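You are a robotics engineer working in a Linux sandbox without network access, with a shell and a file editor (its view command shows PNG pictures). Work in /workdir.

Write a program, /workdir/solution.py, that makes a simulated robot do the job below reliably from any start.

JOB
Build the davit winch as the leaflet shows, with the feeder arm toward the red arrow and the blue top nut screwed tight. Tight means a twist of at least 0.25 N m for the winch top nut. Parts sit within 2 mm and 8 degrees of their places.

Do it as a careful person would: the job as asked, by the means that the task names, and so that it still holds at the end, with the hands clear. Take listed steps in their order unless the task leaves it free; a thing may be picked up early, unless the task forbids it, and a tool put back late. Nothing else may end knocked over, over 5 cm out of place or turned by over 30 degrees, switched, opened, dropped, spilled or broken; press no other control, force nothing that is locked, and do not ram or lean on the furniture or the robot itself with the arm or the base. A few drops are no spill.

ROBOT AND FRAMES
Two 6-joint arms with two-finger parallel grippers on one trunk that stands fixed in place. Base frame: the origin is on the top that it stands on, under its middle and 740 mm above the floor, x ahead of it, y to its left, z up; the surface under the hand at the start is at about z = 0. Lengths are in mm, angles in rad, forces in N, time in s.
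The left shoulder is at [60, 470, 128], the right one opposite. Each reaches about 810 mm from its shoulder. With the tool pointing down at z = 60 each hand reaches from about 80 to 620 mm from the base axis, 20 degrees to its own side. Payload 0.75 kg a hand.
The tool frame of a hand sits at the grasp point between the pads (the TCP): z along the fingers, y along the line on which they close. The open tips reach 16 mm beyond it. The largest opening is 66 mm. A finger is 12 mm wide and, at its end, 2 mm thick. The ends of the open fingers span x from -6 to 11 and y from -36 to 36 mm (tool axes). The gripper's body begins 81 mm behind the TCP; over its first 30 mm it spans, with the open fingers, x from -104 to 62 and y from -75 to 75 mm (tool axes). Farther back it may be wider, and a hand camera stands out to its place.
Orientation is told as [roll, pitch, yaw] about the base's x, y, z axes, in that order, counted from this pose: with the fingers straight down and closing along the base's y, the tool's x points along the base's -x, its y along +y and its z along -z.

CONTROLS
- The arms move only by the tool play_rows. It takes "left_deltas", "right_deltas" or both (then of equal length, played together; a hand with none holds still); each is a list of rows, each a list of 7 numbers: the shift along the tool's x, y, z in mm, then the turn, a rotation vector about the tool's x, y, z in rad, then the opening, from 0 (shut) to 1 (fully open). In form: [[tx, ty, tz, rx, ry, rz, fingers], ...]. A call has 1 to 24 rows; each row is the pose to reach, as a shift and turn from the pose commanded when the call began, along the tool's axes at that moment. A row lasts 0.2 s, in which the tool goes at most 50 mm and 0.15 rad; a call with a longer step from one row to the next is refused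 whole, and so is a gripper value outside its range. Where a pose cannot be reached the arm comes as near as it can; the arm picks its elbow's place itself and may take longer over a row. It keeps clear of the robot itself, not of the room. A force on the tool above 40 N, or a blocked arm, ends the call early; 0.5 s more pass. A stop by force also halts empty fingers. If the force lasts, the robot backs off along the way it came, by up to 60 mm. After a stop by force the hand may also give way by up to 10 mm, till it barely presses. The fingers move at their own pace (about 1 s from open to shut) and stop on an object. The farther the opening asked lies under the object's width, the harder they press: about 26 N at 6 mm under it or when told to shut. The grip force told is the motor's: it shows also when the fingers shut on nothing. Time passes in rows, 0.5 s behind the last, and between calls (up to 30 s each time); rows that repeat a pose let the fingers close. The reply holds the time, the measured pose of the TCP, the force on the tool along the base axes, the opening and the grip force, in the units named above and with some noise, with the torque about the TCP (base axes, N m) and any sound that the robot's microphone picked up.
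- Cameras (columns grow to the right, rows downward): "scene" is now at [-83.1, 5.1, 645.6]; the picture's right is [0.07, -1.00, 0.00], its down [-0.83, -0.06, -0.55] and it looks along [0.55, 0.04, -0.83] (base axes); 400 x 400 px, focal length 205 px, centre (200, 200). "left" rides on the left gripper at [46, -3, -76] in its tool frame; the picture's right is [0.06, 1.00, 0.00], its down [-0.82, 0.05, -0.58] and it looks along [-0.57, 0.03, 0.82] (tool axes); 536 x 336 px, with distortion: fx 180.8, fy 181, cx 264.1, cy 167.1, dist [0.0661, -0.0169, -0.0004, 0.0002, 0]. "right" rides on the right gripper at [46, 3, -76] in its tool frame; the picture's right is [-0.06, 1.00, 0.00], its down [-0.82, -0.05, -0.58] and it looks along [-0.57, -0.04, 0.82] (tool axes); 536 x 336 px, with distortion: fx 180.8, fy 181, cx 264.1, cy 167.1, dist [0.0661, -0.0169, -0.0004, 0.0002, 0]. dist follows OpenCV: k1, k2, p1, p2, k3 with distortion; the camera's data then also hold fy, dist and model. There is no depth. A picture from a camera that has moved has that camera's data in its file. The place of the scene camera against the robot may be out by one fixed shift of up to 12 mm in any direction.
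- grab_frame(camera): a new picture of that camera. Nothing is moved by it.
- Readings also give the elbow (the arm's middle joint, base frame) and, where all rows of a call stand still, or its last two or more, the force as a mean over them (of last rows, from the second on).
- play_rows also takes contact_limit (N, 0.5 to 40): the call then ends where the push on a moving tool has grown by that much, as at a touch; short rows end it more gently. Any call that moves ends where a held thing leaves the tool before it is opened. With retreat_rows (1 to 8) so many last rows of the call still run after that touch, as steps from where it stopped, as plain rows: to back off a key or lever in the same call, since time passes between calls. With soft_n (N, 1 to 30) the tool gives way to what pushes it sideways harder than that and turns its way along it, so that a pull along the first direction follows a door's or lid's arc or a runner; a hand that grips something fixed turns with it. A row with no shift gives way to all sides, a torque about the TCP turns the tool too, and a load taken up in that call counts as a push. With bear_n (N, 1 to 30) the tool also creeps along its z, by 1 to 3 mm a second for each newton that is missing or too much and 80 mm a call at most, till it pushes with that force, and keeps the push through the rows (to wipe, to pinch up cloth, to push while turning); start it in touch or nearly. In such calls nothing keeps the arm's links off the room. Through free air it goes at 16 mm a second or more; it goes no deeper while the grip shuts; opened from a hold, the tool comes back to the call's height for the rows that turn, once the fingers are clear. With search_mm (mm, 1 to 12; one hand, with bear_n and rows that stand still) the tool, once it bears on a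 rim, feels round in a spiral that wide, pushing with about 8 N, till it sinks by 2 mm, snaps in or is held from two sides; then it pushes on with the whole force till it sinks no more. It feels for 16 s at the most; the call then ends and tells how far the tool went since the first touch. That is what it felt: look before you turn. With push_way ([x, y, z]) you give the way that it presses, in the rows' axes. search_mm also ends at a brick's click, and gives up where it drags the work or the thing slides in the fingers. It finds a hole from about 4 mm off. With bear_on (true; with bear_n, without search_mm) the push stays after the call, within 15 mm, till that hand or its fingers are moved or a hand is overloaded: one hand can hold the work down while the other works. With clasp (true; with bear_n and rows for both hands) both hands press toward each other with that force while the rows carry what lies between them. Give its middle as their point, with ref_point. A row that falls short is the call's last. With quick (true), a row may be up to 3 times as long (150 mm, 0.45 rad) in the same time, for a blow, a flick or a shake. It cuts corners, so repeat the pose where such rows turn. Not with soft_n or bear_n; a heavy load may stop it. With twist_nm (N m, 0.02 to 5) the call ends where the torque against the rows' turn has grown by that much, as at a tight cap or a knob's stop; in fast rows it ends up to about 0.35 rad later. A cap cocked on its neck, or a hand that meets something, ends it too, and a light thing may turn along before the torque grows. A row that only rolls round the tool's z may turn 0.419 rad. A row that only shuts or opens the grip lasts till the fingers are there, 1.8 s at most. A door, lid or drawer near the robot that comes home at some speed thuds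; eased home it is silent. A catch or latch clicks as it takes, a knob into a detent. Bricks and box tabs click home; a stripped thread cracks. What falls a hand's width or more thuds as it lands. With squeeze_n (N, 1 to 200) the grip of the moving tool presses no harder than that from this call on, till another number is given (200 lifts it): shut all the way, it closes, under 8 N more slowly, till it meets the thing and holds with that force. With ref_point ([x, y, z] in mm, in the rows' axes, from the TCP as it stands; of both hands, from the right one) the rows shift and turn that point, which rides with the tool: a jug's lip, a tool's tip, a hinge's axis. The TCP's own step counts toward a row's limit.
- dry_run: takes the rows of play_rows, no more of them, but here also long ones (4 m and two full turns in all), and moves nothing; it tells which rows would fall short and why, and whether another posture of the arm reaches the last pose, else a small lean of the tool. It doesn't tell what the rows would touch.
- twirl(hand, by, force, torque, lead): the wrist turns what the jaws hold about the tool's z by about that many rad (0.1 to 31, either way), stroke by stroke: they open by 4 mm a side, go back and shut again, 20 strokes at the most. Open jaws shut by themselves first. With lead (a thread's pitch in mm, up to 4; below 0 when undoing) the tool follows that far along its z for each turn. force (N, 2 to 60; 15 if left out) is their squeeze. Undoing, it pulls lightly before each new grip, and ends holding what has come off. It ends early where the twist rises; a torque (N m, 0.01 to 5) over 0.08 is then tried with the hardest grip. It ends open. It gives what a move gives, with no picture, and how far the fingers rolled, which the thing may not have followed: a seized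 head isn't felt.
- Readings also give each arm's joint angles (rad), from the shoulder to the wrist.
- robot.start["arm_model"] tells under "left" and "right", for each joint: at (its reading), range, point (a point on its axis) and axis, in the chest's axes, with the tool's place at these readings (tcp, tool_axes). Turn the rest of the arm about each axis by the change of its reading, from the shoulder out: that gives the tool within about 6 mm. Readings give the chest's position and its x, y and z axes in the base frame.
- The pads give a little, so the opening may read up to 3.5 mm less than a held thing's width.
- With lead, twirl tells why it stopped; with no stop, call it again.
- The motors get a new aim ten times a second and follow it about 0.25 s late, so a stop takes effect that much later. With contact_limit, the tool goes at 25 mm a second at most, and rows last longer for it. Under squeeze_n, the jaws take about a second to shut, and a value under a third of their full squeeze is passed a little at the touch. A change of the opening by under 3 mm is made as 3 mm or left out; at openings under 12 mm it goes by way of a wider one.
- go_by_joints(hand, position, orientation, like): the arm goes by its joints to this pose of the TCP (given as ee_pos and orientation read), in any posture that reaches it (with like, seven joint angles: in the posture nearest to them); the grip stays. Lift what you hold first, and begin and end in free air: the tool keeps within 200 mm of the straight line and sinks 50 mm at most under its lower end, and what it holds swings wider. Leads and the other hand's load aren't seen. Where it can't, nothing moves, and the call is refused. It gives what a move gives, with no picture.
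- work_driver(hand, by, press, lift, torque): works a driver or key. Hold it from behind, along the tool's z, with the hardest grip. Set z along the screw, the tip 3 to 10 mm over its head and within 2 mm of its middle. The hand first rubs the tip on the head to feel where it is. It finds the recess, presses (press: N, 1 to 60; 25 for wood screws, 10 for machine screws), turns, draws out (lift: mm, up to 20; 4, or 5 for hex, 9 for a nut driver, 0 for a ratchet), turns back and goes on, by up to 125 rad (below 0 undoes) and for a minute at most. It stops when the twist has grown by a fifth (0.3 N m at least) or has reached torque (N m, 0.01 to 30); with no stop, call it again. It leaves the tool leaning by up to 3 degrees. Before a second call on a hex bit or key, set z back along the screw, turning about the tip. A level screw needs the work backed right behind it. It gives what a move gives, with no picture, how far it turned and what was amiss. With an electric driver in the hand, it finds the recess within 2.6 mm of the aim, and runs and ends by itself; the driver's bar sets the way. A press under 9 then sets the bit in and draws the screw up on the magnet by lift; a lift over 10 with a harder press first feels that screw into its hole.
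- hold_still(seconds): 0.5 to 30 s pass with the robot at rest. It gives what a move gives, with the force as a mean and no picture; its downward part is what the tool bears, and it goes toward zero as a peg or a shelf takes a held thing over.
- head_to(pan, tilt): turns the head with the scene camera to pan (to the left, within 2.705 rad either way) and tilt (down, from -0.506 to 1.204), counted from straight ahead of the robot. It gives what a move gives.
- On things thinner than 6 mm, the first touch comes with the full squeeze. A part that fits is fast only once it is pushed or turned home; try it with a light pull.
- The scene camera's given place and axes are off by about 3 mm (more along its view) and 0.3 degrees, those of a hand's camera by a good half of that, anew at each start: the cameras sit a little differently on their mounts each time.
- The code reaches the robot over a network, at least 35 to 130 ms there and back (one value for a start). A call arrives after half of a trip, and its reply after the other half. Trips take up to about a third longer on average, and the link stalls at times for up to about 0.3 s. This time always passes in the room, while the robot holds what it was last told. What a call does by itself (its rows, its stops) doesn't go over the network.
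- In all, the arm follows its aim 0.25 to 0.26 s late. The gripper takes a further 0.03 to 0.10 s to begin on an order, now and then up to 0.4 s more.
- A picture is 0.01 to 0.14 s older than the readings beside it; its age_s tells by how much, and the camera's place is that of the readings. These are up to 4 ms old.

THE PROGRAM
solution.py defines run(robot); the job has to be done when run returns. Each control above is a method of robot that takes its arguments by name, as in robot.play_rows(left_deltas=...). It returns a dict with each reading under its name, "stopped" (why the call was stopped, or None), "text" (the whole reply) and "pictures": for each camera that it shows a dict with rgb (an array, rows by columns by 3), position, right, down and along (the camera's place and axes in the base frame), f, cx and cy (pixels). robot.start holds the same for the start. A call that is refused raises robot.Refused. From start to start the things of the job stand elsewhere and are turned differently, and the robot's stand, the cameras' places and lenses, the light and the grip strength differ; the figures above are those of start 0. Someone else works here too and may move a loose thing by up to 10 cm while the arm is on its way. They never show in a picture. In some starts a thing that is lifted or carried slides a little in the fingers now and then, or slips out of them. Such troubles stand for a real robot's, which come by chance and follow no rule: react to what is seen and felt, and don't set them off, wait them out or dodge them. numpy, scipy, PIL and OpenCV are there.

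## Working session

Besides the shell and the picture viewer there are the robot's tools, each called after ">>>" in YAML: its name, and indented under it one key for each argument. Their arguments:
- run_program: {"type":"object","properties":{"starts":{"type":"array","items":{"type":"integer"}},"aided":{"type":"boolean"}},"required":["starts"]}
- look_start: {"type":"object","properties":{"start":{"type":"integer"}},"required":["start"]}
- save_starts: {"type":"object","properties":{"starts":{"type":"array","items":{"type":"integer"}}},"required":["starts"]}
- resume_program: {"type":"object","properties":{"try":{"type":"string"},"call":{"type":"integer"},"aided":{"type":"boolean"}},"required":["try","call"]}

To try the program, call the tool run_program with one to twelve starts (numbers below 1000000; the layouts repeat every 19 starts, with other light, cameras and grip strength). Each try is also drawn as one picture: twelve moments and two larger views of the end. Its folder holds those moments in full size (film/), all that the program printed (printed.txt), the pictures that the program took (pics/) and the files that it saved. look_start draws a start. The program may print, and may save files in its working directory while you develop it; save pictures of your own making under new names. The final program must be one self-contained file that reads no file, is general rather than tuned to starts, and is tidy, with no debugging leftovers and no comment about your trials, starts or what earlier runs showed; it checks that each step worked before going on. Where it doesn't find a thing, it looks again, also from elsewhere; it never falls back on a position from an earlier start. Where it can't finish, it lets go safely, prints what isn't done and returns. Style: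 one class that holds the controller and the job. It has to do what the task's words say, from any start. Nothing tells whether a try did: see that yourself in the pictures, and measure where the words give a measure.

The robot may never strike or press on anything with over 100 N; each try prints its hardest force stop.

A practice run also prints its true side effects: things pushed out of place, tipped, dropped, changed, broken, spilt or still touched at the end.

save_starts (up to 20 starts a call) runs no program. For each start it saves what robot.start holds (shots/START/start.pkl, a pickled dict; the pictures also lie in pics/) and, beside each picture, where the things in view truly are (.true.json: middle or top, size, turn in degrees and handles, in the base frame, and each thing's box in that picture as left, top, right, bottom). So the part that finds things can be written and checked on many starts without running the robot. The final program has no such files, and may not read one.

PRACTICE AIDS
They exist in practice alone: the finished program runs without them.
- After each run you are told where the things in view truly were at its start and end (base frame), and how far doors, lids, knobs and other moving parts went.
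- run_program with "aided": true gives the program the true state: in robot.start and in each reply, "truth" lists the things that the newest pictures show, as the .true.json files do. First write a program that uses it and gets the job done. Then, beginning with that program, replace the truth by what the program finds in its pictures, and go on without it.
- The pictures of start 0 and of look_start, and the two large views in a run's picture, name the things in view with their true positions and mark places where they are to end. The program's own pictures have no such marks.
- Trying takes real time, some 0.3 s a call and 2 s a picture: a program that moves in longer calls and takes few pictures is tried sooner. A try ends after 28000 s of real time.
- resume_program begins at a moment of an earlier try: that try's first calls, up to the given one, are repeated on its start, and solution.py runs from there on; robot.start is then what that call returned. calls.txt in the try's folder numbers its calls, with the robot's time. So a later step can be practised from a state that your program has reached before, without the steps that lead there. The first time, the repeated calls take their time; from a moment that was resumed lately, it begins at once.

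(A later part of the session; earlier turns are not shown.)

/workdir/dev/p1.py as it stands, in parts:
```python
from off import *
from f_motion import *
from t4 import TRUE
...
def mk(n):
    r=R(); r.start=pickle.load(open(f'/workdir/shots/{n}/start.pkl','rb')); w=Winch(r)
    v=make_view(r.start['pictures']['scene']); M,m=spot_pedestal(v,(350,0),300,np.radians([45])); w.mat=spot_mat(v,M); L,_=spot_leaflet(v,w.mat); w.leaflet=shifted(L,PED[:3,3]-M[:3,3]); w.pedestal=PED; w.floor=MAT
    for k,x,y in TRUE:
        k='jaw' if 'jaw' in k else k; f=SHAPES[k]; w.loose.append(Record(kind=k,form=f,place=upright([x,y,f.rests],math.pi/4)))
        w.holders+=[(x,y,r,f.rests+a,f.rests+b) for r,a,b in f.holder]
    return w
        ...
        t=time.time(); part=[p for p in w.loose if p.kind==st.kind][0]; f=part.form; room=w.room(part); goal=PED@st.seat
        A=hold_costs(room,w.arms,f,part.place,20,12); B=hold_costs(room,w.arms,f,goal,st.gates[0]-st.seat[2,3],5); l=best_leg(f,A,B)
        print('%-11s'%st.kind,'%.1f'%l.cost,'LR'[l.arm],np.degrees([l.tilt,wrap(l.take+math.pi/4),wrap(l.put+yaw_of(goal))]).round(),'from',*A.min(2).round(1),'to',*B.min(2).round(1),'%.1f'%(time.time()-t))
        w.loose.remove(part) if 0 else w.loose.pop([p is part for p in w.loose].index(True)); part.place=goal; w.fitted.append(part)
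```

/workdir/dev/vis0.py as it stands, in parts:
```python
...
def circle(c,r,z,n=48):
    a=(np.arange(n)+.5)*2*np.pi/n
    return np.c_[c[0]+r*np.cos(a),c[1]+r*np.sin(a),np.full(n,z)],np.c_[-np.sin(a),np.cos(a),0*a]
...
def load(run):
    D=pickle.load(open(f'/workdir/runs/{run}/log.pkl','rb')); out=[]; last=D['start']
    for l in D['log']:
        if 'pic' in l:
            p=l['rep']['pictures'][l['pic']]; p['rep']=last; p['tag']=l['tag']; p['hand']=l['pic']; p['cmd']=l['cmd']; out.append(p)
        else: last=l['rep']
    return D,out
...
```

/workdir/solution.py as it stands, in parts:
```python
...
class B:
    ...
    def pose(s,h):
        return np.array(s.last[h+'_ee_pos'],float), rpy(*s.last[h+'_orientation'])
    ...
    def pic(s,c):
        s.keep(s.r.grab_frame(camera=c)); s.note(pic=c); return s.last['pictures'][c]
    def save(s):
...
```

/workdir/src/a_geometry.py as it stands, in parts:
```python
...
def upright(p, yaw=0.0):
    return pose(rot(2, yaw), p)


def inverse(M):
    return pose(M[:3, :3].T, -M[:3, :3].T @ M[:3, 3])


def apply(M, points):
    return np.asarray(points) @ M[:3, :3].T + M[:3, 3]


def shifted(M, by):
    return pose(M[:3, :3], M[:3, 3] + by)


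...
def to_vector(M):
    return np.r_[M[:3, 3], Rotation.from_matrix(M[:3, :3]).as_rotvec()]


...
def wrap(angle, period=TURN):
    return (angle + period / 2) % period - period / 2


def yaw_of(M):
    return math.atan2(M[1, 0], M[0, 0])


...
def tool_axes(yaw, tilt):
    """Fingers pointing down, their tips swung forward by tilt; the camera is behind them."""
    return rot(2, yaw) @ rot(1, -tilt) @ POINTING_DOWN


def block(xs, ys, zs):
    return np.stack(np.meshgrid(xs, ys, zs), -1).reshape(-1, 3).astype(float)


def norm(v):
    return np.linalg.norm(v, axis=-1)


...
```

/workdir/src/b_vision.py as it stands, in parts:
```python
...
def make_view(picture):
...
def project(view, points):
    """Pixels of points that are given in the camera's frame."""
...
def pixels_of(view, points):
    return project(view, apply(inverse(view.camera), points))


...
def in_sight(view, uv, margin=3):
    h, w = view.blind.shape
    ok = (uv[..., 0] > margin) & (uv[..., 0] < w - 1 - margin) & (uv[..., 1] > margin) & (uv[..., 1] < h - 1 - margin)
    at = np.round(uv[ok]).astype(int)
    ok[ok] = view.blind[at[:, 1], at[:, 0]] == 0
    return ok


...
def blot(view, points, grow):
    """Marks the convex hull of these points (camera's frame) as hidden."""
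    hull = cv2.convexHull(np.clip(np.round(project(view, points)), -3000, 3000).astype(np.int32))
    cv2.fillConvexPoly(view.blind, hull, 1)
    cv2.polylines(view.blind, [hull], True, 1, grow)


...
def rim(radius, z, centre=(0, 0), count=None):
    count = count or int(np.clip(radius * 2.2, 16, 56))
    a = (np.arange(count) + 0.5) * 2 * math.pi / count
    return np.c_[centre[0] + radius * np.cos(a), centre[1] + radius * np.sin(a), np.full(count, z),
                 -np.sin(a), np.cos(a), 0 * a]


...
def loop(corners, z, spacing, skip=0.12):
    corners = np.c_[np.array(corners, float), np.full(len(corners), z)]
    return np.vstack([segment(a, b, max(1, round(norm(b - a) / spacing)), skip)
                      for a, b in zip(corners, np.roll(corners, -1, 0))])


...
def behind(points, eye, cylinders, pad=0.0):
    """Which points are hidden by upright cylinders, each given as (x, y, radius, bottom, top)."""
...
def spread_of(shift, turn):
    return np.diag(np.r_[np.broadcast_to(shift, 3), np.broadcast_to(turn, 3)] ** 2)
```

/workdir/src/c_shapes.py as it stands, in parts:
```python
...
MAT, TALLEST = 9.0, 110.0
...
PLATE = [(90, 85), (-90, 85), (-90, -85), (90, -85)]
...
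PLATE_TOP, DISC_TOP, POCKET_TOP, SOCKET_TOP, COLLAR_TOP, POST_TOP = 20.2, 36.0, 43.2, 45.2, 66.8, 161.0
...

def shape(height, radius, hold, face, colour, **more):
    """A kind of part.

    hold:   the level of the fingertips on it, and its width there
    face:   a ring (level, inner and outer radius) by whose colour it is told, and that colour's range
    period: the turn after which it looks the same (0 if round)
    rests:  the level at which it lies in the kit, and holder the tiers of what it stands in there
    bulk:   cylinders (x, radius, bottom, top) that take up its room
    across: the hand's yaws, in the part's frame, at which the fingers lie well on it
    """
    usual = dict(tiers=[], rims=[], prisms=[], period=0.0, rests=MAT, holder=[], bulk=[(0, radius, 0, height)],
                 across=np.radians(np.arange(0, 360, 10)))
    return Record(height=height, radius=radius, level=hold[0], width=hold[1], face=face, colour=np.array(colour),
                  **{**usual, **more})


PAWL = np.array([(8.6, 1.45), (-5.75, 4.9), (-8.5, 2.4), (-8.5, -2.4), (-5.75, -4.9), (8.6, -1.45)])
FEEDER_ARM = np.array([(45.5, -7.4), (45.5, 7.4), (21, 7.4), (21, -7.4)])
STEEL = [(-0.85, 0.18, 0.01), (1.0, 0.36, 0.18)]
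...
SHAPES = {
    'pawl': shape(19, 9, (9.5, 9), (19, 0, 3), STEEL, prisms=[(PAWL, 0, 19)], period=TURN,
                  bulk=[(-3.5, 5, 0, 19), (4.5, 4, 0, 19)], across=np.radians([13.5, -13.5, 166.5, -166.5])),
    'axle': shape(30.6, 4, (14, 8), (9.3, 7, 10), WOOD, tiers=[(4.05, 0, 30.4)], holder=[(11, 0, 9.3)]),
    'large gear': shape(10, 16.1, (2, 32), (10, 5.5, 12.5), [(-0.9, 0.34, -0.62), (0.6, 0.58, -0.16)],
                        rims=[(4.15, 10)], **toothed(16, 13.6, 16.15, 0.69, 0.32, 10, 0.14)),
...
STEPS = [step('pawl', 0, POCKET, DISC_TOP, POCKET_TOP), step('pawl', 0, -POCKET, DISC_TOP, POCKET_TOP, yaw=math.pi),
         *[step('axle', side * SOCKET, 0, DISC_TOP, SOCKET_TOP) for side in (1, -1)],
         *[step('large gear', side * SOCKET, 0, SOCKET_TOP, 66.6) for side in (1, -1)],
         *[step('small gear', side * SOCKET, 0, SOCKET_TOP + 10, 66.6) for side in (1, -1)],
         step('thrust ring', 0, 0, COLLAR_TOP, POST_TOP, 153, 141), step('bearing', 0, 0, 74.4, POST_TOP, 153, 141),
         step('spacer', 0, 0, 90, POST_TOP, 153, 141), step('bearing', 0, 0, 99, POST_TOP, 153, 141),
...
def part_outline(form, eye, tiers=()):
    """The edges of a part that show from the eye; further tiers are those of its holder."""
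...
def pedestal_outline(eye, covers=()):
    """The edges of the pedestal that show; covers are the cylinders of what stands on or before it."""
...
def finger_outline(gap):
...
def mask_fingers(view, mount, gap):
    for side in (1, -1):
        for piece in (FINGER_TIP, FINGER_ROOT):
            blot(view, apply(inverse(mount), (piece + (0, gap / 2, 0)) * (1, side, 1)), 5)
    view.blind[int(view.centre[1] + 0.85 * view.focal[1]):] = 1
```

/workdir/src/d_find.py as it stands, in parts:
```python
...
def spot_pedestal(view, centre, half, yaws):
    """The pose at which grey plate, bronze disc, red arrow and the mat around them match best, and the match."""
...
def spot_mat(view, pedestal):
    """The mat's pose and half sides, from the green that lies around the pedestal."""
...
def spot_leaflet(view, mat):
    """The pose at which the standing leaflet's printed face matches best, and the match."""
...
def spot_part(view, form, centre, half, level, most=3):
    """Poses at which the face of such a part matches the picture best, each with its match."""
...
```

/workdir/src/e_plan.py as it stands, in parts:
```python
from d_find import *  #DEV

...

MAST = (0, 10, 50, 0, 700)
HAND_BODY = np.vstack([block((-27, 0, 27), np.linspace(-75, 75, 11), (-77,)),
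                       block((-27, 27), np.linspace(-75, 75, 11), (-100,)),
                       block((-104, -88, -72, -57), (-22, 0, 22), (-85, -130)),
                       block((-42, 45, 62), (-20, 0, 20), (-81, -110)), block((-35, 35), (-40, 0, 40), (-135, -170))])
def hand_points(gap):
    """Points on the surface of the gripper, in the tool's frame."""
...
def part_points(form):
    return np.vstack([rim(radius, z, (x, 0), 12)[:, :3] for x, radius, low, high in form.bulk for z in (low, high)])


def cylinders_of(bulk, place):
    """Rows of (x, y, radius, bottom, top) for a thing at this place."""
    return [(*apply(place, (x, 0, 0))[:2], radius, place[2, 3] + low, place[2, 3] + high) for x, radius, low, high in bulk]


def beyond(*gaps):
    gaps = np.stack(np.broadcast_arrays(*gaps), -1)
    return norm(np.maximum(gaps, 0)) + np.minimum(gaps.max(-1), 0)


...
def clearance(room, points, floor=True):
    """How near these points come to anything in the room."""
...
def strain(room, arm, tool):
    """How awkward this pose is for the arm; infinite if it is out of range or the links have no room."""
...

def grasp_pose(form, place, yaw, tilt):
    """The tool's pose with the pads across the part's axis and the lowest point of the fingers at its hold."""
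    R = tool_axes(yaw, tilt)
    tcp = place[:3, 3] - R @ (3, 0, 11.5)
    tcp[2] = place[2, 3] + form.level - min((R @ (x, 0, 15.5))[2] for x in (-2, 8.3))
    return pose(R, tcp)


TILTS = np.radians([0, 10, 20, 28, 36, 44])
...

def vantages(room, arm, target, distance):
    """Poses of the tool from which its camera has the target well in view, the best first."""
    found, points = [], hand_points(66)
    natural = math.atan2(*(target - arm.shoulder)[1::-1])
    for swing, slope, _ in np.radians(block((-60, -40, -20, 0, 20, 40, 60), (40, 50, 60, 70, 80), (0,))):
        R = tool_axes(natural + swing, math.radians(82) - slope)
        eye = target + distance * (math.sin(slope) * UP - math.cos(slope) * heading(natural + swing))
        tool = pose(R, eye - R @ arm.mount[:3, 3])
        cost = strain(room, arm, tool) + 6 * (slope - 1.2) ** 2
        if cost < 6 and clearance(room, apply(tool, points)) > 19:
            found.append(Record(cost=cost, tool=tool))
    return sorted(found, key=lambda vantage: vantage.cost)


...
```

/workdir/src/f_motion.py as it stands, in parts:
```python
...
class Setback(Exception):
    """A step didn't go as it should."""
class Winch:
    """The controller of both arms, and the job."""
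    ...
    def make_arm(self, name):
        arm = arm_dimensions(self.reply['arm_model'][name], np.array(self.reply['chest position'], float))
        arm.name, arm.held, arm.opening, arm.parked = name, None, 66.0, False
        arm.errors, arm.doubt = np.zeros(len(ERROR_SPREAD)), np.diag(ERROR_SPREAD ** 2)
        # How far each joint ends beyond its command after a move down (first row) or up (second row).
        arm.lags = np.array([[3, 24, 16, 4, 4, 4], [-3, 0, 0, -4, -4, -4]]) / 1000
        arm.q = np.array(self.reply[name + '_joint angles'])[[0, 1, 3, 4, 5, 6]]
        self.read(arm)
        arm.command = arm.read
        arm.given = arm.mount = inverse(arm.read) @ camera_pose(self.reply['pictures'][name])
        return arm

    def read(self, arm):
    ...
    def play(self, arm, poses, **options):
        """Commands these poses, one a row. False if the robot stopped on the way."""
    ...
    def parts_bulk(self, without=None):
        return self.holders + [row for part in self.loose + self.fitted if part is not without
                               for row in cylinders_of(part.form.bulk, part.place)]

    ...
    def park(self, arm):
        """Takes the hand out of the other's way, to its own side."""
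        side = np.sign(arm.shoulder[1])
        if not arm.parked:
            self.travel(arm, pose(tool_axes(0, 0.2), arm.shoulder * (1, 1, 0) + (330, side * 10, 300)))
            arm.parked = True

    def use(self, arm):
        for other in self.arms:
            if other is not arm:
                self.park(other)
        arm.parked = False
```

```bash
cd /workdir && python3 - <<'E'
p='src/c_shapes.py'; s=open(p).read()
a=s.index("def shape("); b=s.index("PAWL = np")
s=s[:a]+'''def shape(height, radius, hold, face, colour, across=np.radians(np.arange(0, 360, 10)), middle=0.0, **more):
    """A kind of part.

    hold:   the level of the fingertips on it, and its width there
    face:   a ring (level, inner and outer radius) by whose colour it is told, and that colour's range
    across: the hand's yaws, in the part's frame, at which the fingers lie well on it; middle is the pads' x
    period: the turn after which it looks the same (0 if round)
    rests:  the level at which it lies in the kit, and holder the tiers of what it stands in there
    bulk:   cylinders (x, radius, bottom, top) that take up its room
    """
    usual = dict(tiers=[], rims=[], prisms=[], period=0.0, rests=MAT, holder=[], bulk=[(0, radius, 0, height)])
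    holds = [Record(yaw=yaw, width=width, x=x) for yaw, width, x in np.broadcast(across, hold[1], middle)]
    return Record(height=height, radius=radius, level=hold[0], holds=holds, face=face, colour=np.array(colour),
                  **{**usual, **more})


'''+s[b:]
s=s.replace('''    'pawl': shape(19, 9, (9.5, 9), (19, 0, 3), STEEL, prisms=[(PAWL, 0, 19)], period=TURN,
                  bulk=[(-3.5, 5, 0, 19), (4.5, 4, 0, 19)], across=np.radians([13.5, -13.5, 166.5, -166.5])),''',
'''    'pawl': shape(19, 9, (9.5, [9.5] * 4 + [17.1] * 2), (19, 0, 3), STEEL, prisms=[(PAWL, 0, 19)], period=TURN,
                  across=np.radians([13.5, -13.5, 166.5, -166.5, 90, -90]), middle=[-3.5] * 4 + [0] * 2,
                  bulk=[(-3.5, 5, 0, 19), (4.5, 4, 0, 19)]),''')
open(p,'w').write(s)
p='src/e_plan.py'; s=open(p).read()
a=s.index("def grasp_pose("); b=s.index("def vantages(")
s=s[:a]+'''def grasp_pose(form, place, hold, tilt):
    """The tool's pose with the pads across the part's axis and the lowest point of the fingers at their level."""
    R = tool_axes(yaw_of(place) + hold.yaw, tilt)
    tcp = apply(place, (hold.x, 0, 0)) - R @ (3, 0, 11.5)
    tcp[2] = place[2, 3] + form.level - min((R @ (x, 0, 15.5))[2] for x in (-2, 8.3))
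    return pose(R, tcp)


def hold_costs(room, arms, form, place, rise, slack):
    """The cost of each way to hold a part at this place and to move it up by rise: by arm, tilt and hold."""
    costs = np.full((len(arms), len(TILTS), len(form.holds)), math.inf)
    for k, hold in enumerate(form.holds):
        points = np.vstack([hand_points(hold.width), hand_points(min(66, hold.width + slack))[:-len(HAND_BODY)]])
        for a, t in np.ndindex(costs.shape[:2]):
            tool = grasp_pose(form, place, hold, TILTS[t])
            cost = strain(room, arms[a], tool)
            if cost < math.inf:
                cost = max(cost, strain(room, arms[a], shifted(tool, (rise + 25) * UP)))
            if cost < math.inf:
                free = clearance(room, np.vstack([apply(tool, points) + up * UP for up in (0, 12, 30)]), floor=False)
                if free > 1:
                    costs[a, t, k] = cost + 6 * max(0.0, 1 - free / 8) ** 2 + 2 * (TILTS[t] - 0.2) ** 2
    return costs


def best_leg(form, arms, from_costs, to_costs):
    """The cheapest way to take a part at one place and set it down at another; turn is what it may differ by."""
    yaws = np.array([hold.yaw for hold in form.holds])
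    turns = yaws - yaws[:, None]
    alike = abs(wrap(turns, form.period)) < 1e-6 if form.period else True
    costs = np.where(alike, from_costs[..., :, None] + to_costs[..., None, :], math.inf)
    a, t, i, j = np.unravel_index(costs.argmin(), costs.shape)
    return Record(cost=costs[a, t, i, j], arm=arms[a], tilt=TILTS[t], hold=form.holds[i], turn=turns[i, j])


'''+s[b:]
s=s.replace("MAST = (0, 10, 50, 0, 700)\n","MAST = (0, 10, 50, 0, 700)\nTILTS = np.radians([0, 10, 20, 28, 36, 44])\n")
open(p,'w').write(s)
p='dev/p1.py'; s=open(p).read()
s=s.replace("l=best_leg(f,A,B)","l=best_leg(f,w.arms,A,B)").replace("'LR'[l.arm],np.degrees([l.tilt,wrap(l.take+math.pi/4),wrap(l.put+yaw_of(goal))])","l.arm.name[0],np.degrees([l.tilt,wrap(l.hold.yaw+math.pi/4),wrap(l.hold.yaw+l.turn+yaw_of(goal))])")
open(p,'w').write(s)
E
cat > src/g_look.py <<'E'

    # ------------------------------------------------------------ looking

    def look(self, arm):
        """A picture from this hand, with the fingers blotted out."""
        view = make_view(self.robot.grab_frame(camera=arm.name)['pictures'][arm.name])
        arm.read = view.read = view.camera @ inverse(arm.given)
        view.joints = arm.q
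        view.camera = self.tool(arm) @ arm.mount
        mask_fingers(view, arm.mount, arm.gap)
        return view

    def adopt(self, arm, view, fit):
        arm.errors, arm.doubt = fit.errors, fit.doubt
        view.camera = self.tool(arm) @ arm.mount

    def sight_pedestal(self, arm, view, first=None):
        """Refines the arm's errors from the pedestal. False if it doesn't show well enough."""
        back = inverse(self.pedestal)
        covers = [(*apply(back, (x, y, 0))[:2], *rest) for x, y, *rest in self.parts_bulk(arm.held)]
        reaches = (6, 4, 3, 2, 2) if first is None else (12, 9, 6, 4, 3, 2, 2)
        fit = observe(arm, view, lambda eye: pedestal_outline(eye, covers), self.pedestal, np.zeros((6, 6)), reaches,
                      first, (0.55, 30))
        if fit is None or fit.oddness > 8:
            return False
        self.adopt(arm, view, fit)
        return True

    def outline_of(self, part, place, holder=()):
        """The part's outline, less what other things hide of it at this place."""
        others = [row for row in self.room(part).cylinders[1:]
                  if not (holder and norm(row[:2] - place[:2, 3]) < 5)]

        def outline(eye):
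            edges = part_outline(part.form, eye, holder)
            return edges[~behind(apply(place, edges[:, :3]), apply(place, eye), others, 0.8)]
        return outline

    def fit_part(self, arm, view, part, place, doubt):
        """Fits a part that stands upright about here."""
        turn = 0.15 if part.form.period else 1e-4
        return observe(arm, view, self.outline_of(part, place, part.holder), place,
                       spread_of((doubt, doubt, 0.15), (0.002, 0.002, turn)), (4, 3, 2, 1.5), least=(0.45, 8))

    def sight_part(self, arm, view, part, half):
        """Finds the part within half of where it was last seen. False if it isn't there."""
        fits = []
        for hit in spot_part(view, part.form, part.place[:2, 3], half, part.place[2, 3], 2):
            fit = self.fit_part(arm, view, part, hit.place, 2.0)
            if fit and hit.match + fit.support > 0.95:
                fits.append(fit)
        if half < 10:
            fits += filter(None, [self.fit_part(arm, view, part, part.place, 1.5)])
        if not fits:
            return False
        fit = max(fits, key=lambda fit: fit.support)
        self.adopt(arm, view, fit)
        yaw, period = yaw_of(part.place), part.form.period
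        part.place = upright([*fit.place[:2, 3], part.place[2, 3]], yaw + (period and wrap(yaw_of(fit.place) - yaw, period)))
        return True

    def fit_grip(self, arm, view, shift, turn, reaches):
        """Fits the held part between the fingers, where it can slide and tip but not move sideways."""
        part = arm.held
        outline = self.outline_of(part, self.tool(arm) @ arm.grip)
        pads = inverse(arm.mount) @ pose(p=(3, 0, 11.5))
        spread = spread_of((shift, 0.1 + shift / 10, shift), (0.002 + turn / 8, turn, 0.002 + turn / 8))
        if 0 < part.form.period < TURN:
            axis = np.r_[np.cross(arm.grip[:3, 3] - (3, 0, 11.5), arm.grip[:3, 2]), arm.grip[:3, 2]]
            spread += np.outer(axis, axis) * 0.05 ** 2
        fit = fit_outline(view, outline, inverse(arm.mount) @ arm.grip, spread, reaches, frame=pads)
        fit.grip = arm.mount @ fit.pose
        return fit

    def watch(self, arm, fresh=False):
        """Looks how the held part sits in the fingers, and where the hand is against the pedestal."""
        view = self.look(arm)
        kept = self.fit_grip(arm, view, *((0.7, 0.012, (4, 3, 2, 1.5)) if fresh else (0.02, 0.0005, (2, 1.5))))
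        slid = self.fit_grip(arm, view, 3.0, 0.12, (8, 6, 4, 3, 2, 1.5))
        fit = slid if slid.support > kept.support + 0.12 else kept
        if fit.support < 0.35:
            raise Setback('the part is not in the hand')
        arm.grip = fit.grip
        blot(view, apply(fit.pose, part_points(arm.held.form)), 5)
        return self.sight_pedestal(arm, view)

    # ------------------------------------------------------------ finding the things

    def view_scene(self, picture):
        """Finds pedestal, mat and leaflet, to about a centimetre; the pedestal's yaw up to quarter turns."""
        view = make_view(picture)
        place, match = spot_pedestal(view, (350, 0), 300, np.radians(np.arange(0, 90, 10)))
        if match < 0.5:
            return False
        edges = np.vstack([loop(PLATE, PLATE_TOP, 9, 0.06), rim(60, 34.7)])
        place = view.camera @ fit_outline(view, lambda eye: edges, inverse(view.camera) @ place,
                                          spread_of((8, 8, 3), (0.005, 0.005, 0.1)), (3, 2, 1.5)).pose
        self.pedestal = upright([*place[:2, 3], 0], yaw_of(place))
        self.mat = spot_mat(view, self.pedestal)
        self.leaflet, match = spot_leaflet(view, self.mat)
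        return match > 0.4

    def find_bench(self):
        pan, tilt = self.reply['head pan, tilt']
        seen = self.view_scene(self.reply['pictures']['scene'])
        for by in (0.0, 0.3, -0.3):
            if not seen:
                self.reply = self.robot.head_to(pan=pan + by, tilt=min(1.2, tilt + 0.1))
                seen = self.view_scene(self.robot.grab_frame(camera='scene')['pictures']['scene'])
        if not seen:
            raise Setback('the pedestal and the leaflet were not found')
        for arm in self.arms:
            self.park(arm)
        self.view_scene(self.robot.grab_frame(camera='scene')['pictures']['scene'])

    def calibrate(self, arm, quarters):
        """Learns the camera's place from the fingers, and the arm's errors from several views of the pedestal."""
        view = make_view(self.robot.start['pictures'][arm.name])
        fit = fit_outline(view, lambda eye: finger_outline(66), inverse(arm.given), spread_of((1.3, 1.3, 2), 0.002),
                          (12, 7, 4, 2, 2), frame=np.eye(4))
        if fit.support > 0.6:
            arm.mount = inverse(fit.pose)
        self.use(arm)
        options = vantages(self.room(), arm, self.pedestal[:3, 3] + 60 * UP, 250)
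        visited, good = [], 0
        while options and good < 3 and len(visited) < 7:
            option = min(options, key=lambda option: option.cost - 5 * min(
                [norm(to_vector(inverse(option.tool) @ tool)[3:]) for tool in visited] + [0.8]))
            options = [other for other in options if other is not option]
            visited.append(option.tool)
            self.travel(arm, option.tool)
            view = self.look(arm)
            if good:
                good += self.sight_pedestal(arm, view)
                continue
            yaws = yaw_of(self.pedestal) + np.radians([90 * k + off for k in range(quarters) for off in (-5, 0, 5)])
            place, match = spot_pedestal(view, self.pedestal[:2, 3], 45, yaws)
            if match > 0.6:
                turn = round(wrap(yaw_of(place) - yaw_of(self.pedestal)) / (TURN / 4)) * TURN / 4
                self.pedestal = self.pedestal @ pose(rot(2, turn))
                good += self.sight_pedestal(arm, view, place)
        if not good:
            raise Setback(f'the {arm.name} hand does not see the pedestal')

    def mat_cells(self, step, margin):
        xs, ys = [np.linspace(margin - half, half - margin, round(2 * (half - margin) / step) + 1) for half in self.mat.half]
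        cells = apply(self.mat.place, block(xs, ys, (0,)))
        x, y, _ = apply(inverse(self.pedestal), cells).T
        return cells[(abs(x) > 90) | (abs(y) > 85)]

    def covered(self, view, cells):
        """Which of these points show well in the view."""
        eye = view.camera[:3, 3]
        local = apply(inverse(view.camera), cells)
        near = (norm(local) < 320) & (eye[2] - cells[:, 2] > 0.6 * norm(local)) & (local[:, 2] > 0)
        for offset in block((-15, 15), (-15, 15), (0,)):
            near &= in_sight(view, pixels_of(view, cells + offset))
        return near & ~behind(cells, eye, self.room().cylinders[1:], 5)

    def spot_kinds(self, arm, view, kinds, cells):
        """What looks like parts of these kinds among the cells."""
        centre = (cells.min(0) + cells.max(0))[:2] / 2
        half, found = norm(cells[:, :2] - centre).max() + 25, []
        for kind in kinds:
            form = SHAPES[kind]
            for hit in spot_part(view, form, centre, half, form.rests, 4):
                part = Record(kind=kind, form=form, place=hit.place, holder=form.holder, shade=hit.colour[0])
                near = norm(cells[:, :2] - hit.place[:2, 3]).min() < 35
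                fit = self.fit_part(arm, view, part, hit.place, 2.0) if near else None
                if fit and hit.match + fit.support > 1.0:
                    part.place = upright([*fit.place[:2, 3], form.rests], yaw_of(fit.place))
                    part.score = hit.match + fit.support
                    found.append(part)
        return found

    def sift(self, candidates, wanted):
        """The best candidates that don't overlap; a small part is easily mistaken in a large one."""
        chosen = []
        for part in sorted(candidates, key=lambda part: -part.score - 0.012 * min(part.form.radius, 25)):
            room_for = sum(other.kind == part.kind for other in chosen) < wanted.count(part.kind)
            taken = np.array(self.parts_bulk() + [MAST] + [row for other in chosen for row in bulk_of(other)])
            if room_for and (norm(taken[:, :2] - part.place[:2, 3]) > taken[:, 2] + 0.7 * part.form.radius).all():
                chosen.append(part)
        return chosen

    def survey(self, wanted, around=None):
        """Looks over the mat, or first around a point, till parts of all these kinds are found."""
        cells = self.mat_cells(25, 20)
        worth = np.ones(len(cells)) if around is None else np.exp(-norm(cells - around) / 70)
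        room, options, candidates, chosen = self.room(), [], [], []
        for arm in self.arms:
            lens = self.look(arm)
            for target in self.mat_cells(110, 55):
                for option in vantages(room, arm, target, 235)[:6:5]:
                    lens.camera = option.tool @ arm.mount
                    options.append(Record(arm=arm, tool=option.tool, cost=option.cost, shows=self.covered(lens, cells)))
        while options and worth.any() and (len(chosen) < len(wanted) or min(part.score for part in chosen) < 1.25):
            best = max(options, key=lambda option: worth @ option.shows / (4 + option.cost + 4 * option.arm.parked))
            options = [option for option in options if option is not best]
            if not worth @ best.shows:
                break
            self.use(best.arm)
            self.travel(best.arm, best.tool)
            view = self.look(best.arm)
            self.sight_pedestal(best.arm, view)
            shows = self.covered(view, cells)
            worth[shows] = 0
            sure = [part.kind for part in chosen if part.score > 1.4]
            if shows.any():
                kinds = {kind for kind in wanted if sure.count(kind) < wanted.count(kind)}
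                candidates += self.spot_kinds(best.arm, view, sorted(kinds), cells[shows])
                chosen = self.sift(candidates, wanted)
        self.loose += chosen
E
cat > src/h_job.py <<'E'

    # ------------------------------------------------------------ handling parts

    def plan(self, part, step):
        """The next leg of the part's way, and where it ends: at its seat, or on the mat for another hold."""
        form, room, seat = part.form, self.room(part), self.pedestal @ step.seat
        here = hold_costs(room, self.arms, form, part.place, 20, 12)
        there = hold_costs(room, self.arms, form, seat, step.gates[0] - seat[2, 3], 5)
        if part.kind == 'top nut':
            there[:, 1:] = math.inf
        leg = best_leg(form, self.arms, here, there)
        best = (leg.cost, leg, seat, step.gates)
        if leg.cost > here.min() + there.min() + 5:
            spots = [cell for cell in self.mat_cells(25, 40)
                     if clearance(room, cell[None] + 3 * UP, floor=False) > min(39, form.radius + 20)]
            spots.sort(key=lambda cell: max(norm(cell - arm.shoulder) for arm in self.arms))
            for spot in spots[:16:2]:
                for turn in np.arange(0, TURN, TURN / 4) if form.period == TURN else [0]:
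                    place = upright(spot, yaw_of(part.place) + turn)
                    between = hold_costs(room, self.arms, form, place, 20, 12)
                    leg = best_leg(form, self.arms, here, between)
                    cost = leg.cost + best_leg(form, self.arms, between, there).cost + 4
                    best = min(best, (cost, leg, place, ()), key=lambda option: option[0])
        if best[0] == math.inf:
            raise Setback(f'no hold is found for the {part.kind}')
        return best[1:]

    def pick(self, leg, part):
        arm, form = leg.arm, part.form

        def grasp(rise):
            return shifted(grasp_pose(form, part.place, leg.hold, leg.tilt), rise * UP)

        self.use(arm)
        arm.opening = min(66.0, leg.hold.width + 14)
        planned = part.place
        self.travel(arm, grasp(form.height - form.level + 40))
        for rise, half in ((form.height - form.level + 6, 20), (0, 6), (0, 6), (0, 6)):
            view = self.look(arm)
            self.sight_pedestal(arm, view)
            if not self.sight_part(arm, view, part, half):
                raise Setback('the part is not where it was')
            miss = grasp(0)[:3, 3] - self.tool(arm)[:3, 3]
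            if norm(miss) < 1.0:
                break
            self.straight(arm, grasp(rise))
        arm.grip = inverse(self.tool(arm)) @ part.place
        arm.grip[1, 3] = (inverse(grasp(0)) @ part.place)[1, 3]
        self.set_gap(arm, 0)
        if abs(arm.gap - leg.hold.width + 1.5) > 3.5:
            raise Setback('the fingers missed the part')
        arm.held = part
        if part.holder:
            self.holders += holder_of(part)
        rise = max([high for _, _, high in part.holder] + [0]) + 15
        part.holder = []
        self.straight(arm, shifted(self.tool(arm), rise * UP))
        self.watch(arm, fresh=True)

    def carrying(self, arm, goal, level):
        """The tool's pose at which the held part is upright over its goal, with its bottom at this level."""
        return shifted(goal, (level - goal[2, 3]) * UP) @ inverse(arm.grip)

    def align(self, arm, goal, level, within):
        for _ in range(4):
            self.straight(arm, self.carrying(arm, goal, level))
            self.watch(arm)
            if norm((self.tool(arm) @ arm.grip - goal)[:2, 3]) < within:
                break

    def level(self, arm):
        return (self.tool(arm) @ arm.grip)[2, 3]

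    def bear(self, arm, force, **options):
        down = -arm.command[2, :3]
        self.play(arm, [arm.command] * 3, bear_n=force, push_way=list(map(float, down)), **options)

    def put(self, leg, part, goal, gates):
        arm = leg.arm
        goal = goal @ pose(rot(2, leg.turn))
        top = gates[0] if gates else goal[2, 3]
        self.travel(arm, self.carrying(arm, goal, top + 25))
        self.watch(arm)
        self.align(arm, goal, top + 8, 3)
        for gate in gates:
            self.align(arm, goal, gate + 2, 0.4)
            self.straight(arm, self.carrying(arm, goal, gate - 3.5), pace=0.1)
            if self.level(arm) > gate - 2:
                self.bear(arm, 8, search_mm=3)
            self.watch(arm)
        if self.level(arm) > goal[2, 3] + 1:
            self.straight(arm, self.carrying(arm, goal, goal[2, 3] - 0.5), pace=0.25)
        self.watch(arm)
        part.place = goal
        self.set_gap(arm, leg.hold.width + 6)
        arm.held = None
        self.straight(arm, shifted(self.tool(arm), 25 * UP))
        view = self.look(arm)
        self.sight_pedestal(arm, view)
        self.fit_part(arm, view, part, goal, 1.0)

    # ------------------------------------------------------------ the job

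    def prepare(self):
        self.find_bench()
        self.calibrate(self.arms[0], 4)
        self.calibrate(self.arms[1], 1)
        self.survey([step.kind for step in STEPS])
        self.floor = MAT

    def fit(self, step):
        part = min((part for part in self.loose if part.kind == step.kind), key=lambda part: part.shade)
        gates = ()
        while not gates:
            leg, goal, gates = self.plan(part, step)
            self.pick(leg, part)
            self.put(leg, part, goal, gates)
        self.loose = [other for other in self.loose if other is not part]
        self.fitted.append(part)

    def build(self):
        self.prepare()
        for step in STEPS:
            self.fit(step)


def run(robot):
    Winch(robot).build()
E
python3 - <<'E'
p='/workdir/src/e_plan.py'; s=open(p).read()
s=s.replace('''def beyond(''','''def holder_of(part):
    return cylinders_of([(0, *tier) for tier in part.holder], part.place)


def bulk_of(part):
    return cylinders_of(part.form.bulk, part.place) + holder_of(part)


def beyond(''',1)
open(p,'w').write(s)
p='/workdir/src/f_motion.py'; s=open(p).read()
s=s.replace('''        return self.holders + [row for part in self.loose + self.fitted if part is not without
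                               for row in cylinders_of(part.form.bulk, part.place)]''','''        return self.holders + [row for part in self.loose + self.fitted if part is not without for row in bulk_of(part)]''')
open(p,'w').write(s)
E
cat > dev/build.py <<'E'
import sys,glob,re
src=''.join(''.join(l for l in open(f) if '#DEV' not in l) for f in sorted(glob.glob('/workdir/src/[a-z]_*.py')))
open('/workdir/dev/built.py','w').write(src)
if 'final' in sys.argv: open('/workdir/solution.py','w').write(src)
else: open('/workdir/solution.py','w').write(src+'\n\nCFG=%r\n'%(sys.argv[1] if len(sys.argv)>1 else '')+open('/workdir/dev/harness.py').read())
E
cat > dev/harness.py <<'E'
import pickle,time,os,traceback,copy
np.set_printoptions(precision=2,suppress=True,linewidth=200)
OPT=eval('dict(%s)'%CFG)
class Proxy:
    def __init__(s,r,n=0): s.r=r; s.start=r.start; s.Refused=r.Refused; s.n=n; s.t=0; s.view=None
    def __getattr__(s,k):
        def f(**kw):
            rep=getattr(s.r,k)(**kw); s.n+=1; s.t=rep.get('t',s.t)
            o={a:b for a,b in kw.items() if 'deltas' not in a and a!='camera'}
            if k!='grab_frame' and (o or rep.get('stopped') or 'short' in rep['text'] or 'note' in rep['text'].lower()):
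                keys=[a for a in rep if a not in('stopped','text','pictures')]
                log('   CALL',k,{a:(np.round(b,2).tolist() if isinstance(b,list) else b) for a,b in o.items()},'| stopped:',rep.get('stopped'),'|',' '.join(l for l in rep['text'].split('\n') if not any(l.startswith(a) for a in keys)))
            return rep
        return f
P=None
def log(*a): print('%4d %5.0f'%(P.n,P.t),*a,flush=True)
_fit=fit_outline
def fit_outline(view,outline,*a,**k):
    r=_fit(view,outline,*a,**k)
    if hasattr(view,'marks'): view.marks.append((r.pose,outline(inverse(r.pose)[:3,3]),r.support))
    return r
_observe=observe
def observe(arm,view,outline,place,spread,*a,**k):
    r=_observe(arm,view,outline,place,spread,*a,**k); observe.last=r; observe.support=view.marks[-1][2] if getattr(view,'marks',None) else 0
    return r
def flush():
    v=P.view; P.view=None
    if v is None or not OPT.get('draw',1): return
    sc=3; im=cv2.resize(v.rgb,None,fx=sc,fy=sc,interpolation=cv2.INTER_CUBIC); im=(255*(im/255.)**.7).astype(np.uint8)
    for i,(M,e,sup) in enumerate(v.marks):
        if len(v.marks)>8 and sup<.5: continue
        Q=apply(M,e[:,:3]); uv=project(v,Q); ok=(Q[:,2]>15)&in_sight(v,uv)
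        for u in uv[ok]: cv2.circle(im,tuple(np.round(((u+.5)*sc-.5)*4).astype(int).tolist()),3,[(0,255,255),(255,0,255),(255,255,0),(0,255,0)][i%4],-1,cv2.LINE_AA,2)
    os.makedirs('ov',exist_ok=True); cv2.imwrite('ov/%04d.jpg'%v.n,im[::-1,::-1,::-1],[1,88])
def deg(a): return np.round(np.degrees(a),1)
class Dev(Winch):
    def snap(s,name):
        d={k:v for k,v in s.__dict__.items() if k not in('robot',)}; d['reply']={k:v for k,v in s.reply.items() if k!='pictures'}
        os.makedirs('st',exist_ok=True); pickle.dump((P.n,d),open('st/%s.pkl'%name,'wb')); log('SNAP',name)
    def look(s,arm):
        flush(); v=super().look(arm); v.marks=[]; v.n=P.n; P.view=v
        if OPT.get('keep',1):
            os.makedirs('vw',exist_ok=True); d={k:x for k,x in s.__dict__.items() if k not in('robot','reply')}
            pickle.dump((d,arm.name,{k:x for k,x in v.__dict__.items() if k not in('soft','blind')}),open('vw/%04d.pkl'%P.n,'wb'))
        return v
    def sight_pedestal(s,arm,view,first=None):
        a=s.tool(arm); ok=super().sight_pedestal(arm,view,first); r=observe.last
        s.ped='ped %s'%('%.2f/%d odd %.1f d %s'%(r.support,r.count,r.oddness,(s.tool(arm)-a)[:3,3].round(1)) if r else 'none %.2f'%observe.support)
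        if not arm.held and s.floor!=MAT: log('  ',arm.name,s.ped)
        return ok
    def sight_part(s,arm,view,part,half):
        a=part.place; t=s.tool(arm); ok=super().sight_part(arm,view,part,half)
        log('   part',ok,'sup',[round(m[2],2) for m in view.marks[1:]],'at',part.place[:2,3].round(1),deg(yaw_of(part.place)),'moved',(part.place-a)[:2,3].round(1),'arm',(s.tool(arm)-t)[:3,3].round(1),'|',s.ped); return ok
    def straight(s,arm,goal,*a,**k):
        r=super().straight(arm,goal,*a,**k); t=s.tool(arm)
        log('   straight z %.1f miss'%goal[2,3],(t-goal)[:3,3].round(1),deg(to_vector(t@inverse(goal))[3:]),'F',s.reply[arm.name+'_force']); return r
    def travel(s,arm,goal,*a,**k):
        r=super().travel(arm,goal,*a,**k); log('   travel',arm.name,goal[:3,3].round(),'miss',(s.tool(arm)-goal)[:3,3].round(1)); return r
    def set_gap(s,arm,gap,**k):
        super().set_gap(arm,gap,**k); log('   gap',round(gap,1),'->',arm.gap,s.reply[arm.name+'_grasp_force'])
    def watch(s,arm,*a,**k):
        g=arm.grip; s.ped=''
        try: return super().watch(arm,*a,**k)
        finally:
            M=inverse(getattr(s,'goal',s.pedestal))@s.tool(arm)@arm.grip
            log('   watch',[round(m[2],2) for m in P.view.marks[:2]],'dgrip',(arm.grip-g)[:3,3].round(1),deg(to_vector(arm.grip@inverse(g))[3:]),'off',M[:3,3].round(1),deg(to_vector(M)[3:]),'|',s.ped)
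    def bear(s,arm,*a,**k):
        t=s.tool(arm); r=super().bear(arm,*a,**k); log('   bore',(s.tool(arm)-t)[:3,3].round(1),'level %.1f'%s.level(arm),'F',s.reply[arm.name+'_force'],'cmd-read',(arm.command-arm.read)[:3,3].round(1)); return r
    def plan(s,part,step):
        t=time.time(); r=super().plan(part,step); l=r[0]
        log('PLAN',part.kind,l.arm.name,'cost %.1f tilt'%l.cost,deg(l.tilt),'yaw',deg(wrap(yaw_of(part.place)+l.hold.yaw)),deg(wrap(yaw_of(r[1])+l.hold.yaw+l.turn)),'to',r[1][:3,3].round(),'%.1fs'%(time.time()-t)); return r
    def put(s,leg,part,goal,*a,**k):
        s.goal=goal@pose(rot(2,leg.turn)); r=super().put(leg,part,goal,*a,**k); o=observe.last
        log('PUT',part.kind,o and ('%.2f'%o.support,(inverse(s.goal)@o.place)[:3,3].round(1)),s.ped); return r
    def survey(s,*a,**k):
        n=len(s.loose); r=super().survey(*a,**k)
        for p in s.loose[n:]: log('   found',p.kind,p.place[:2,3].round(1),deg(yaw_of(p.place)),'%.2f %.2f'%(p.score,p.shade))
        return r
    def calibrate(s,arm,*a):
        super().calibrate(arm,*a); log('CAL',arm.name,(arm.errors[:11]*1000).round(),arm.errors[11:14].round(1),'ped',s.pedestal[:2,3].round(1),deg(yaw_of(s.pedestal)),'leaflet',s.leaflet[:2,3].round())
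def run(robot):
    global P
    P=Proxy(robot); t0=time.time()
    try:
        if 'resume' in OPT:
            P.n,d=pickle.load(open('/workdir/runs/'+OPT['resume'],'rb')); w=Dev.__new__(Dev); w.__dict__.update(d); w.robot=P
            for p in w.loose+w.fitted: p.form=SHAPES[p.kind]
        else:
            w=Dev(P); w.prepare()
        if 'code' in OPT: exec(open('/workdir/dev/'+OPT['code']).read(),globals(),dict(w=w)); return
        for k in range(len(w.fitted),OPT.get('upto',18)):
            w.snap('%02d'%k); w.fit(STEPS[k])
        w.snap('%02d'%len(w.fitted))
    except Exception: print(traceback.format_exc()[-1200:])
    finally: flush(); log('END wall %.0f'%(time.time()-t0))
E
python3 dev/build.py "upto=2" && cd dev && sed -i 's/from f_motion import \*/from built import */' p1.py && sed -i 's/^from d_find import \*/from built import */' off.py && sed -i 's/Record(kind=k,form=f,/Record(kind=k,form=f,holder=f.holder,shade=0,/; /w.holders+=/d' p1.py && python3 p1.py 0 | cut -c1-60 | head -5; python3 - <<'E'
import pickle
S=pickle.load(open('/workdir/shots/0/start.pkl','rb')); print([k for k in S]); print(S['text'][:1500])
E
```

```text
0 [191.84 262.23]
pawl        5.5 r [36. 32. 32.] from [inf inf inf inf inf in
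pawl        inf l [   0.   59. -122.] from [inf inf inf inf 
axle        3.0 l [  36.  -65. -145.] from [inf inf inf inf 
axle        1.1 r [20. 75. 65.] from [inf inf 0.  0.2 0.6 1.
['stopped', 'text', 't', 'left_ee_pos', 'left_orientation', 'left_force', 'left_ft_torque', 'left_finger_gap', 'left_grasp_force', 'left_joint angles', 'left_elbow', 'right_ee_pos', 'right_orientation', 'right_force', 'right_ft_torque', 'right_finger_gap', 'right_grasp_force', 'right_joint angles', 'right_elbow', 'chest position', 'chest axes', 'head pan, tilt', 'pictures', 'arm_model']
t: 0.0
left_ee_pos: [301.3, 184.8, 256.3]
left_orientation: [0.014, 0.009, 0.002]
left_force: [0.1, -0.3, -0.1]
left_ft_torque: [-0.1, -0.06, 0.0]
left_finger_gap: 66.0
left_grasp_force: 0.1
left_joint angles: [0.869, 0.065, 0.0, 1.398, -0.002, 1.695, 0.869]
left_elbow: [110.9, 410.1, 424.1]
right_ee_pos: [340.2, -91.2, 231.5]
right_orientation: [-0.012, 0.009, 0.003]
right_force: [0.2, -1.4, -0.1]
right_ft_torque: [0.05, -0.02, 0.01]
right_finger_gap: 66.0
right_grasp_force: 0.2
right_joint angles: [0.934, 0.431, 0.0, 0.953, 0.0, 1.773, 0.93]
right_elbow: [167.1, -325.9, 376.0]
chest position: [-0.0, 0.1, 128.0]
chest axes: [[1.0, 0.0, 0.0], [0.0, 1.0, 0.0], [0.0, 0.0, 1.0]]
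head pan, tilt: [0.066, 0.986]
```

>>> run_program:
  starts: [0]

```text
start 0: the program ran to its end; ended at 191 s after 75 calls; force stops 0; side effects: wn pawl1 is still touched; picture: runs/009_start0/film.png
truly, at the start (base frame, mm): gear axle middle [339.0, -120.0, 25.0], turned 45.0 degrees; large winch gear middle [297.0, -163.0, 14.0], turned 45.0 degrees; small winch gear middle [251.0, -209.0, 14.0], turned 45.0 degrees; gear axle middle [297.0, -78.0, 25.0], turned 45.0 degrees; large winch gear middle [255.0, -120.0, 14.0], turned 45.0 degrees; small winch gear middle [209.0, -166.0, 14.0], turned 45.0 degrees; thrust ring middle [233.0, -28.0, 13.0], turned 45.0 degrees; roller bearing middle [177.0, -85.0, 17.0], turned 45.0 degrees; bearing spacer middle [124.0, -138.0, 14.0], turned 45.0 degrees; roller bearing middle [124.0, -32.0, 17.0], turned 45.0 degrees; winch drum middle [453.0, 240.0, 49.0], turned 45.0 degrees; black tailing jaw middle [544.0, 106.0, 16.0], turned 45.0 degrees; grey tailing jaw middle [619.0, 180.0, 16.0], turned 45.0 degrees; line feeder arm middle [590.0, 300.0, 30.0], turned 45.0 degrees; winch spindle middle [182.0, 30.0, 58.0], turned 45.0 degrees; winch top nut middle [679.0, 240.0, 16.0], turned 45.0 degrees
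truly, at the end (base frame, mm): large winch gear middle [297.0, -163.0, 14.0], turned 45.0 degrees; small winch gear middle [251.0, -209.0, 14.0], turned 45.0 degrees; winch pawl middle [209.0, -251.0, 19.0], turned 45.0 degrees; gear axle middle [297.0, -78.0, 25.0], turned 45.0 degrees; large winch gear middle [255.0, -120.0, 14.0], turned 45.0 degrees; small winch gear middle [209.0, -166.0, 14.0], turned 45.0 degrees; winch pawl middle [332.0, 101.0, 47.0], turned 44.0 degrees; thrust ring middle [233.0, -28.0, 13.0], turned 45.0 degrees; roller bearing middle [177.0, -85.0, 17.0], turned 45.0 degrees; bearing spacer middle [124.0, -138.0, 14.0], turned 45.0 degrees; roller bearing middle [124.0, -32.0, 17.0], turned 45.0 degrees; winch drum middle [453.0, 240.0, 49.0], turned 45.0 degrees; black tailing jaw middle [544.0, 106.0, 16.0], turned 45.0 degrees; grey tailing jaw middle [619.0, 180.0, 16.0], turned 45.0 degrees; line feeder arm middle [590.0, 300.0, 30.0], turned 45.0 degrees; winch spindle middle [182.0, 30.0, 58.0], turned 45.0 degrees
s [ 0.1 -0.6 -3.2] [-0.4  0.  -0.2] F [-5.7, -15.5, -0.2]
  64   178    watch [0.77, 0.79] dgrip [ 0. -0.  0.] [ 0.  0. -0.] off [-0.3 -0.4 11.8] [-0.1  0.3 -0.1] | ped 0.81/104 odd 0.7 d [-0.2 -0.  -0.3]
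  65   180    straight z 74.5 miss [ 0.3 -0.   0.7] [-0.2  0.2 -0.4] F [-1.9, -4.4, 2.6]
  66   180    watch [0.54, 0.92] dgrip [ 0.5  0.4 -0.8] [-0.3  3.2  0.4] off [-0.6  0.5 10.1] [ 1.2  3.2 -0.5] | ped 0.81/101 odd 0.6 d [-0.   0.1 -0.1]
  67   182    straight z 73.8 miss [ 2.1  1.  -4.5] [ 0.1 -0.3  0.2] F [6.9, 15.5, 1.6]
  68   182    watch [0.88, 1.0] dgrip [-1.  -0.1  1.3] [ 0.  -1.1 -0.2] off [ 4.3 -1.   4.3] [-0.4 -1.4  0.4] | ped 0.73/82 odd 1.0 d [-0.1  0.5  0.1]
  69   183    straight z 74.4 miss [-5.1  0.9 -3.5] [-0.4  0.4  0.5] F [-0.2, -1.1, -5.6]
  70   183    watch [0.85, 0.85] dgrip [ 0. -0.  0.] [ 0. -0. -0.] off [-3.2  4.5  5.9] [0.1 0.5 0.4] | ped 0.75/91 odd 0.3 d [-0.   0.  -0.1]
  71   185    straight z 74.4 miss [-0.9  0.  -1.2] [-0.2  0.3 -0.1] F [0.5, 0.6, -6.3]
  72   185    watch [0.77, 0.92] dgrip [0.1 0.  0.4] [-0.1 -2.5  0.1] off [-0.9  0.6  7.7] [-0.3 -2.1 -0.2] | ped 0.77/95 odd 0.6 d [ 0.1 -0.2  0.1]
  73   188    straight z 69.6 miss [0.  0.8 2. ] [ 0.1 -0.1 -0.2] F [-3.6, -12.3, 1.0]
  74   191    CALL play_rows {'bear_n': 8, 'push_way': [0.52, 0.03, 0.85], 'search_mm': 3} | stopped: stopped in row 3 (right hand): it sank and bears again, or is held from two sides; the commanded pose is now the measured one | 
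  74   191    bore [ 3.5  1.8 -7.2] level 34.6 F [0.6, 2.3, 1.8] cmd-read [0. 0. 0.]
  75   191    watch [0.0, 0.0] dgrip [0. 0. 0.] [0. 0. 0.] off [ 4.7 -0.7 -1.7] [ 0.3 -0.9 -0.1] | 
Traceback (most recent call last):
  File "solution.py", line 1437, in run
    w.snap('%02d'%k); w.fit(STEPS[k])
                      ~~~~~^^^^^^^^^^
  File "solution.py", line 1331, in fit
    self.put(leg, part, goal, gates)
    ~~~~~~~~^^^^^^^^^^^^^^^^^^^^^^^^
  File "solution.py", line 1418, in put
    s.goal=goal@pose(rot(2,leg.turn)); r=super().put(leg,part,goal,*a,**k); o=observe.last
                                         ~~~~~~~~~~~^^^^^^^^^^^^^^^^^^^^^^
  File "solution.py", line 1304, in put
    self.watch(arm)
    ~~~~~~~~~~^^^^^
  File "solution.py", line 1408, in watch
    try: return super().watch(arm,*a,**k)
                ~~~~~~~~~~~~~^^^^^^^^^^^^
  File "solution.py", line 1083, in watch
    raise Setback('the part is not in the hand')
<run_path>.Setback: the part is not in the hand

  75   191 END wall 541
```

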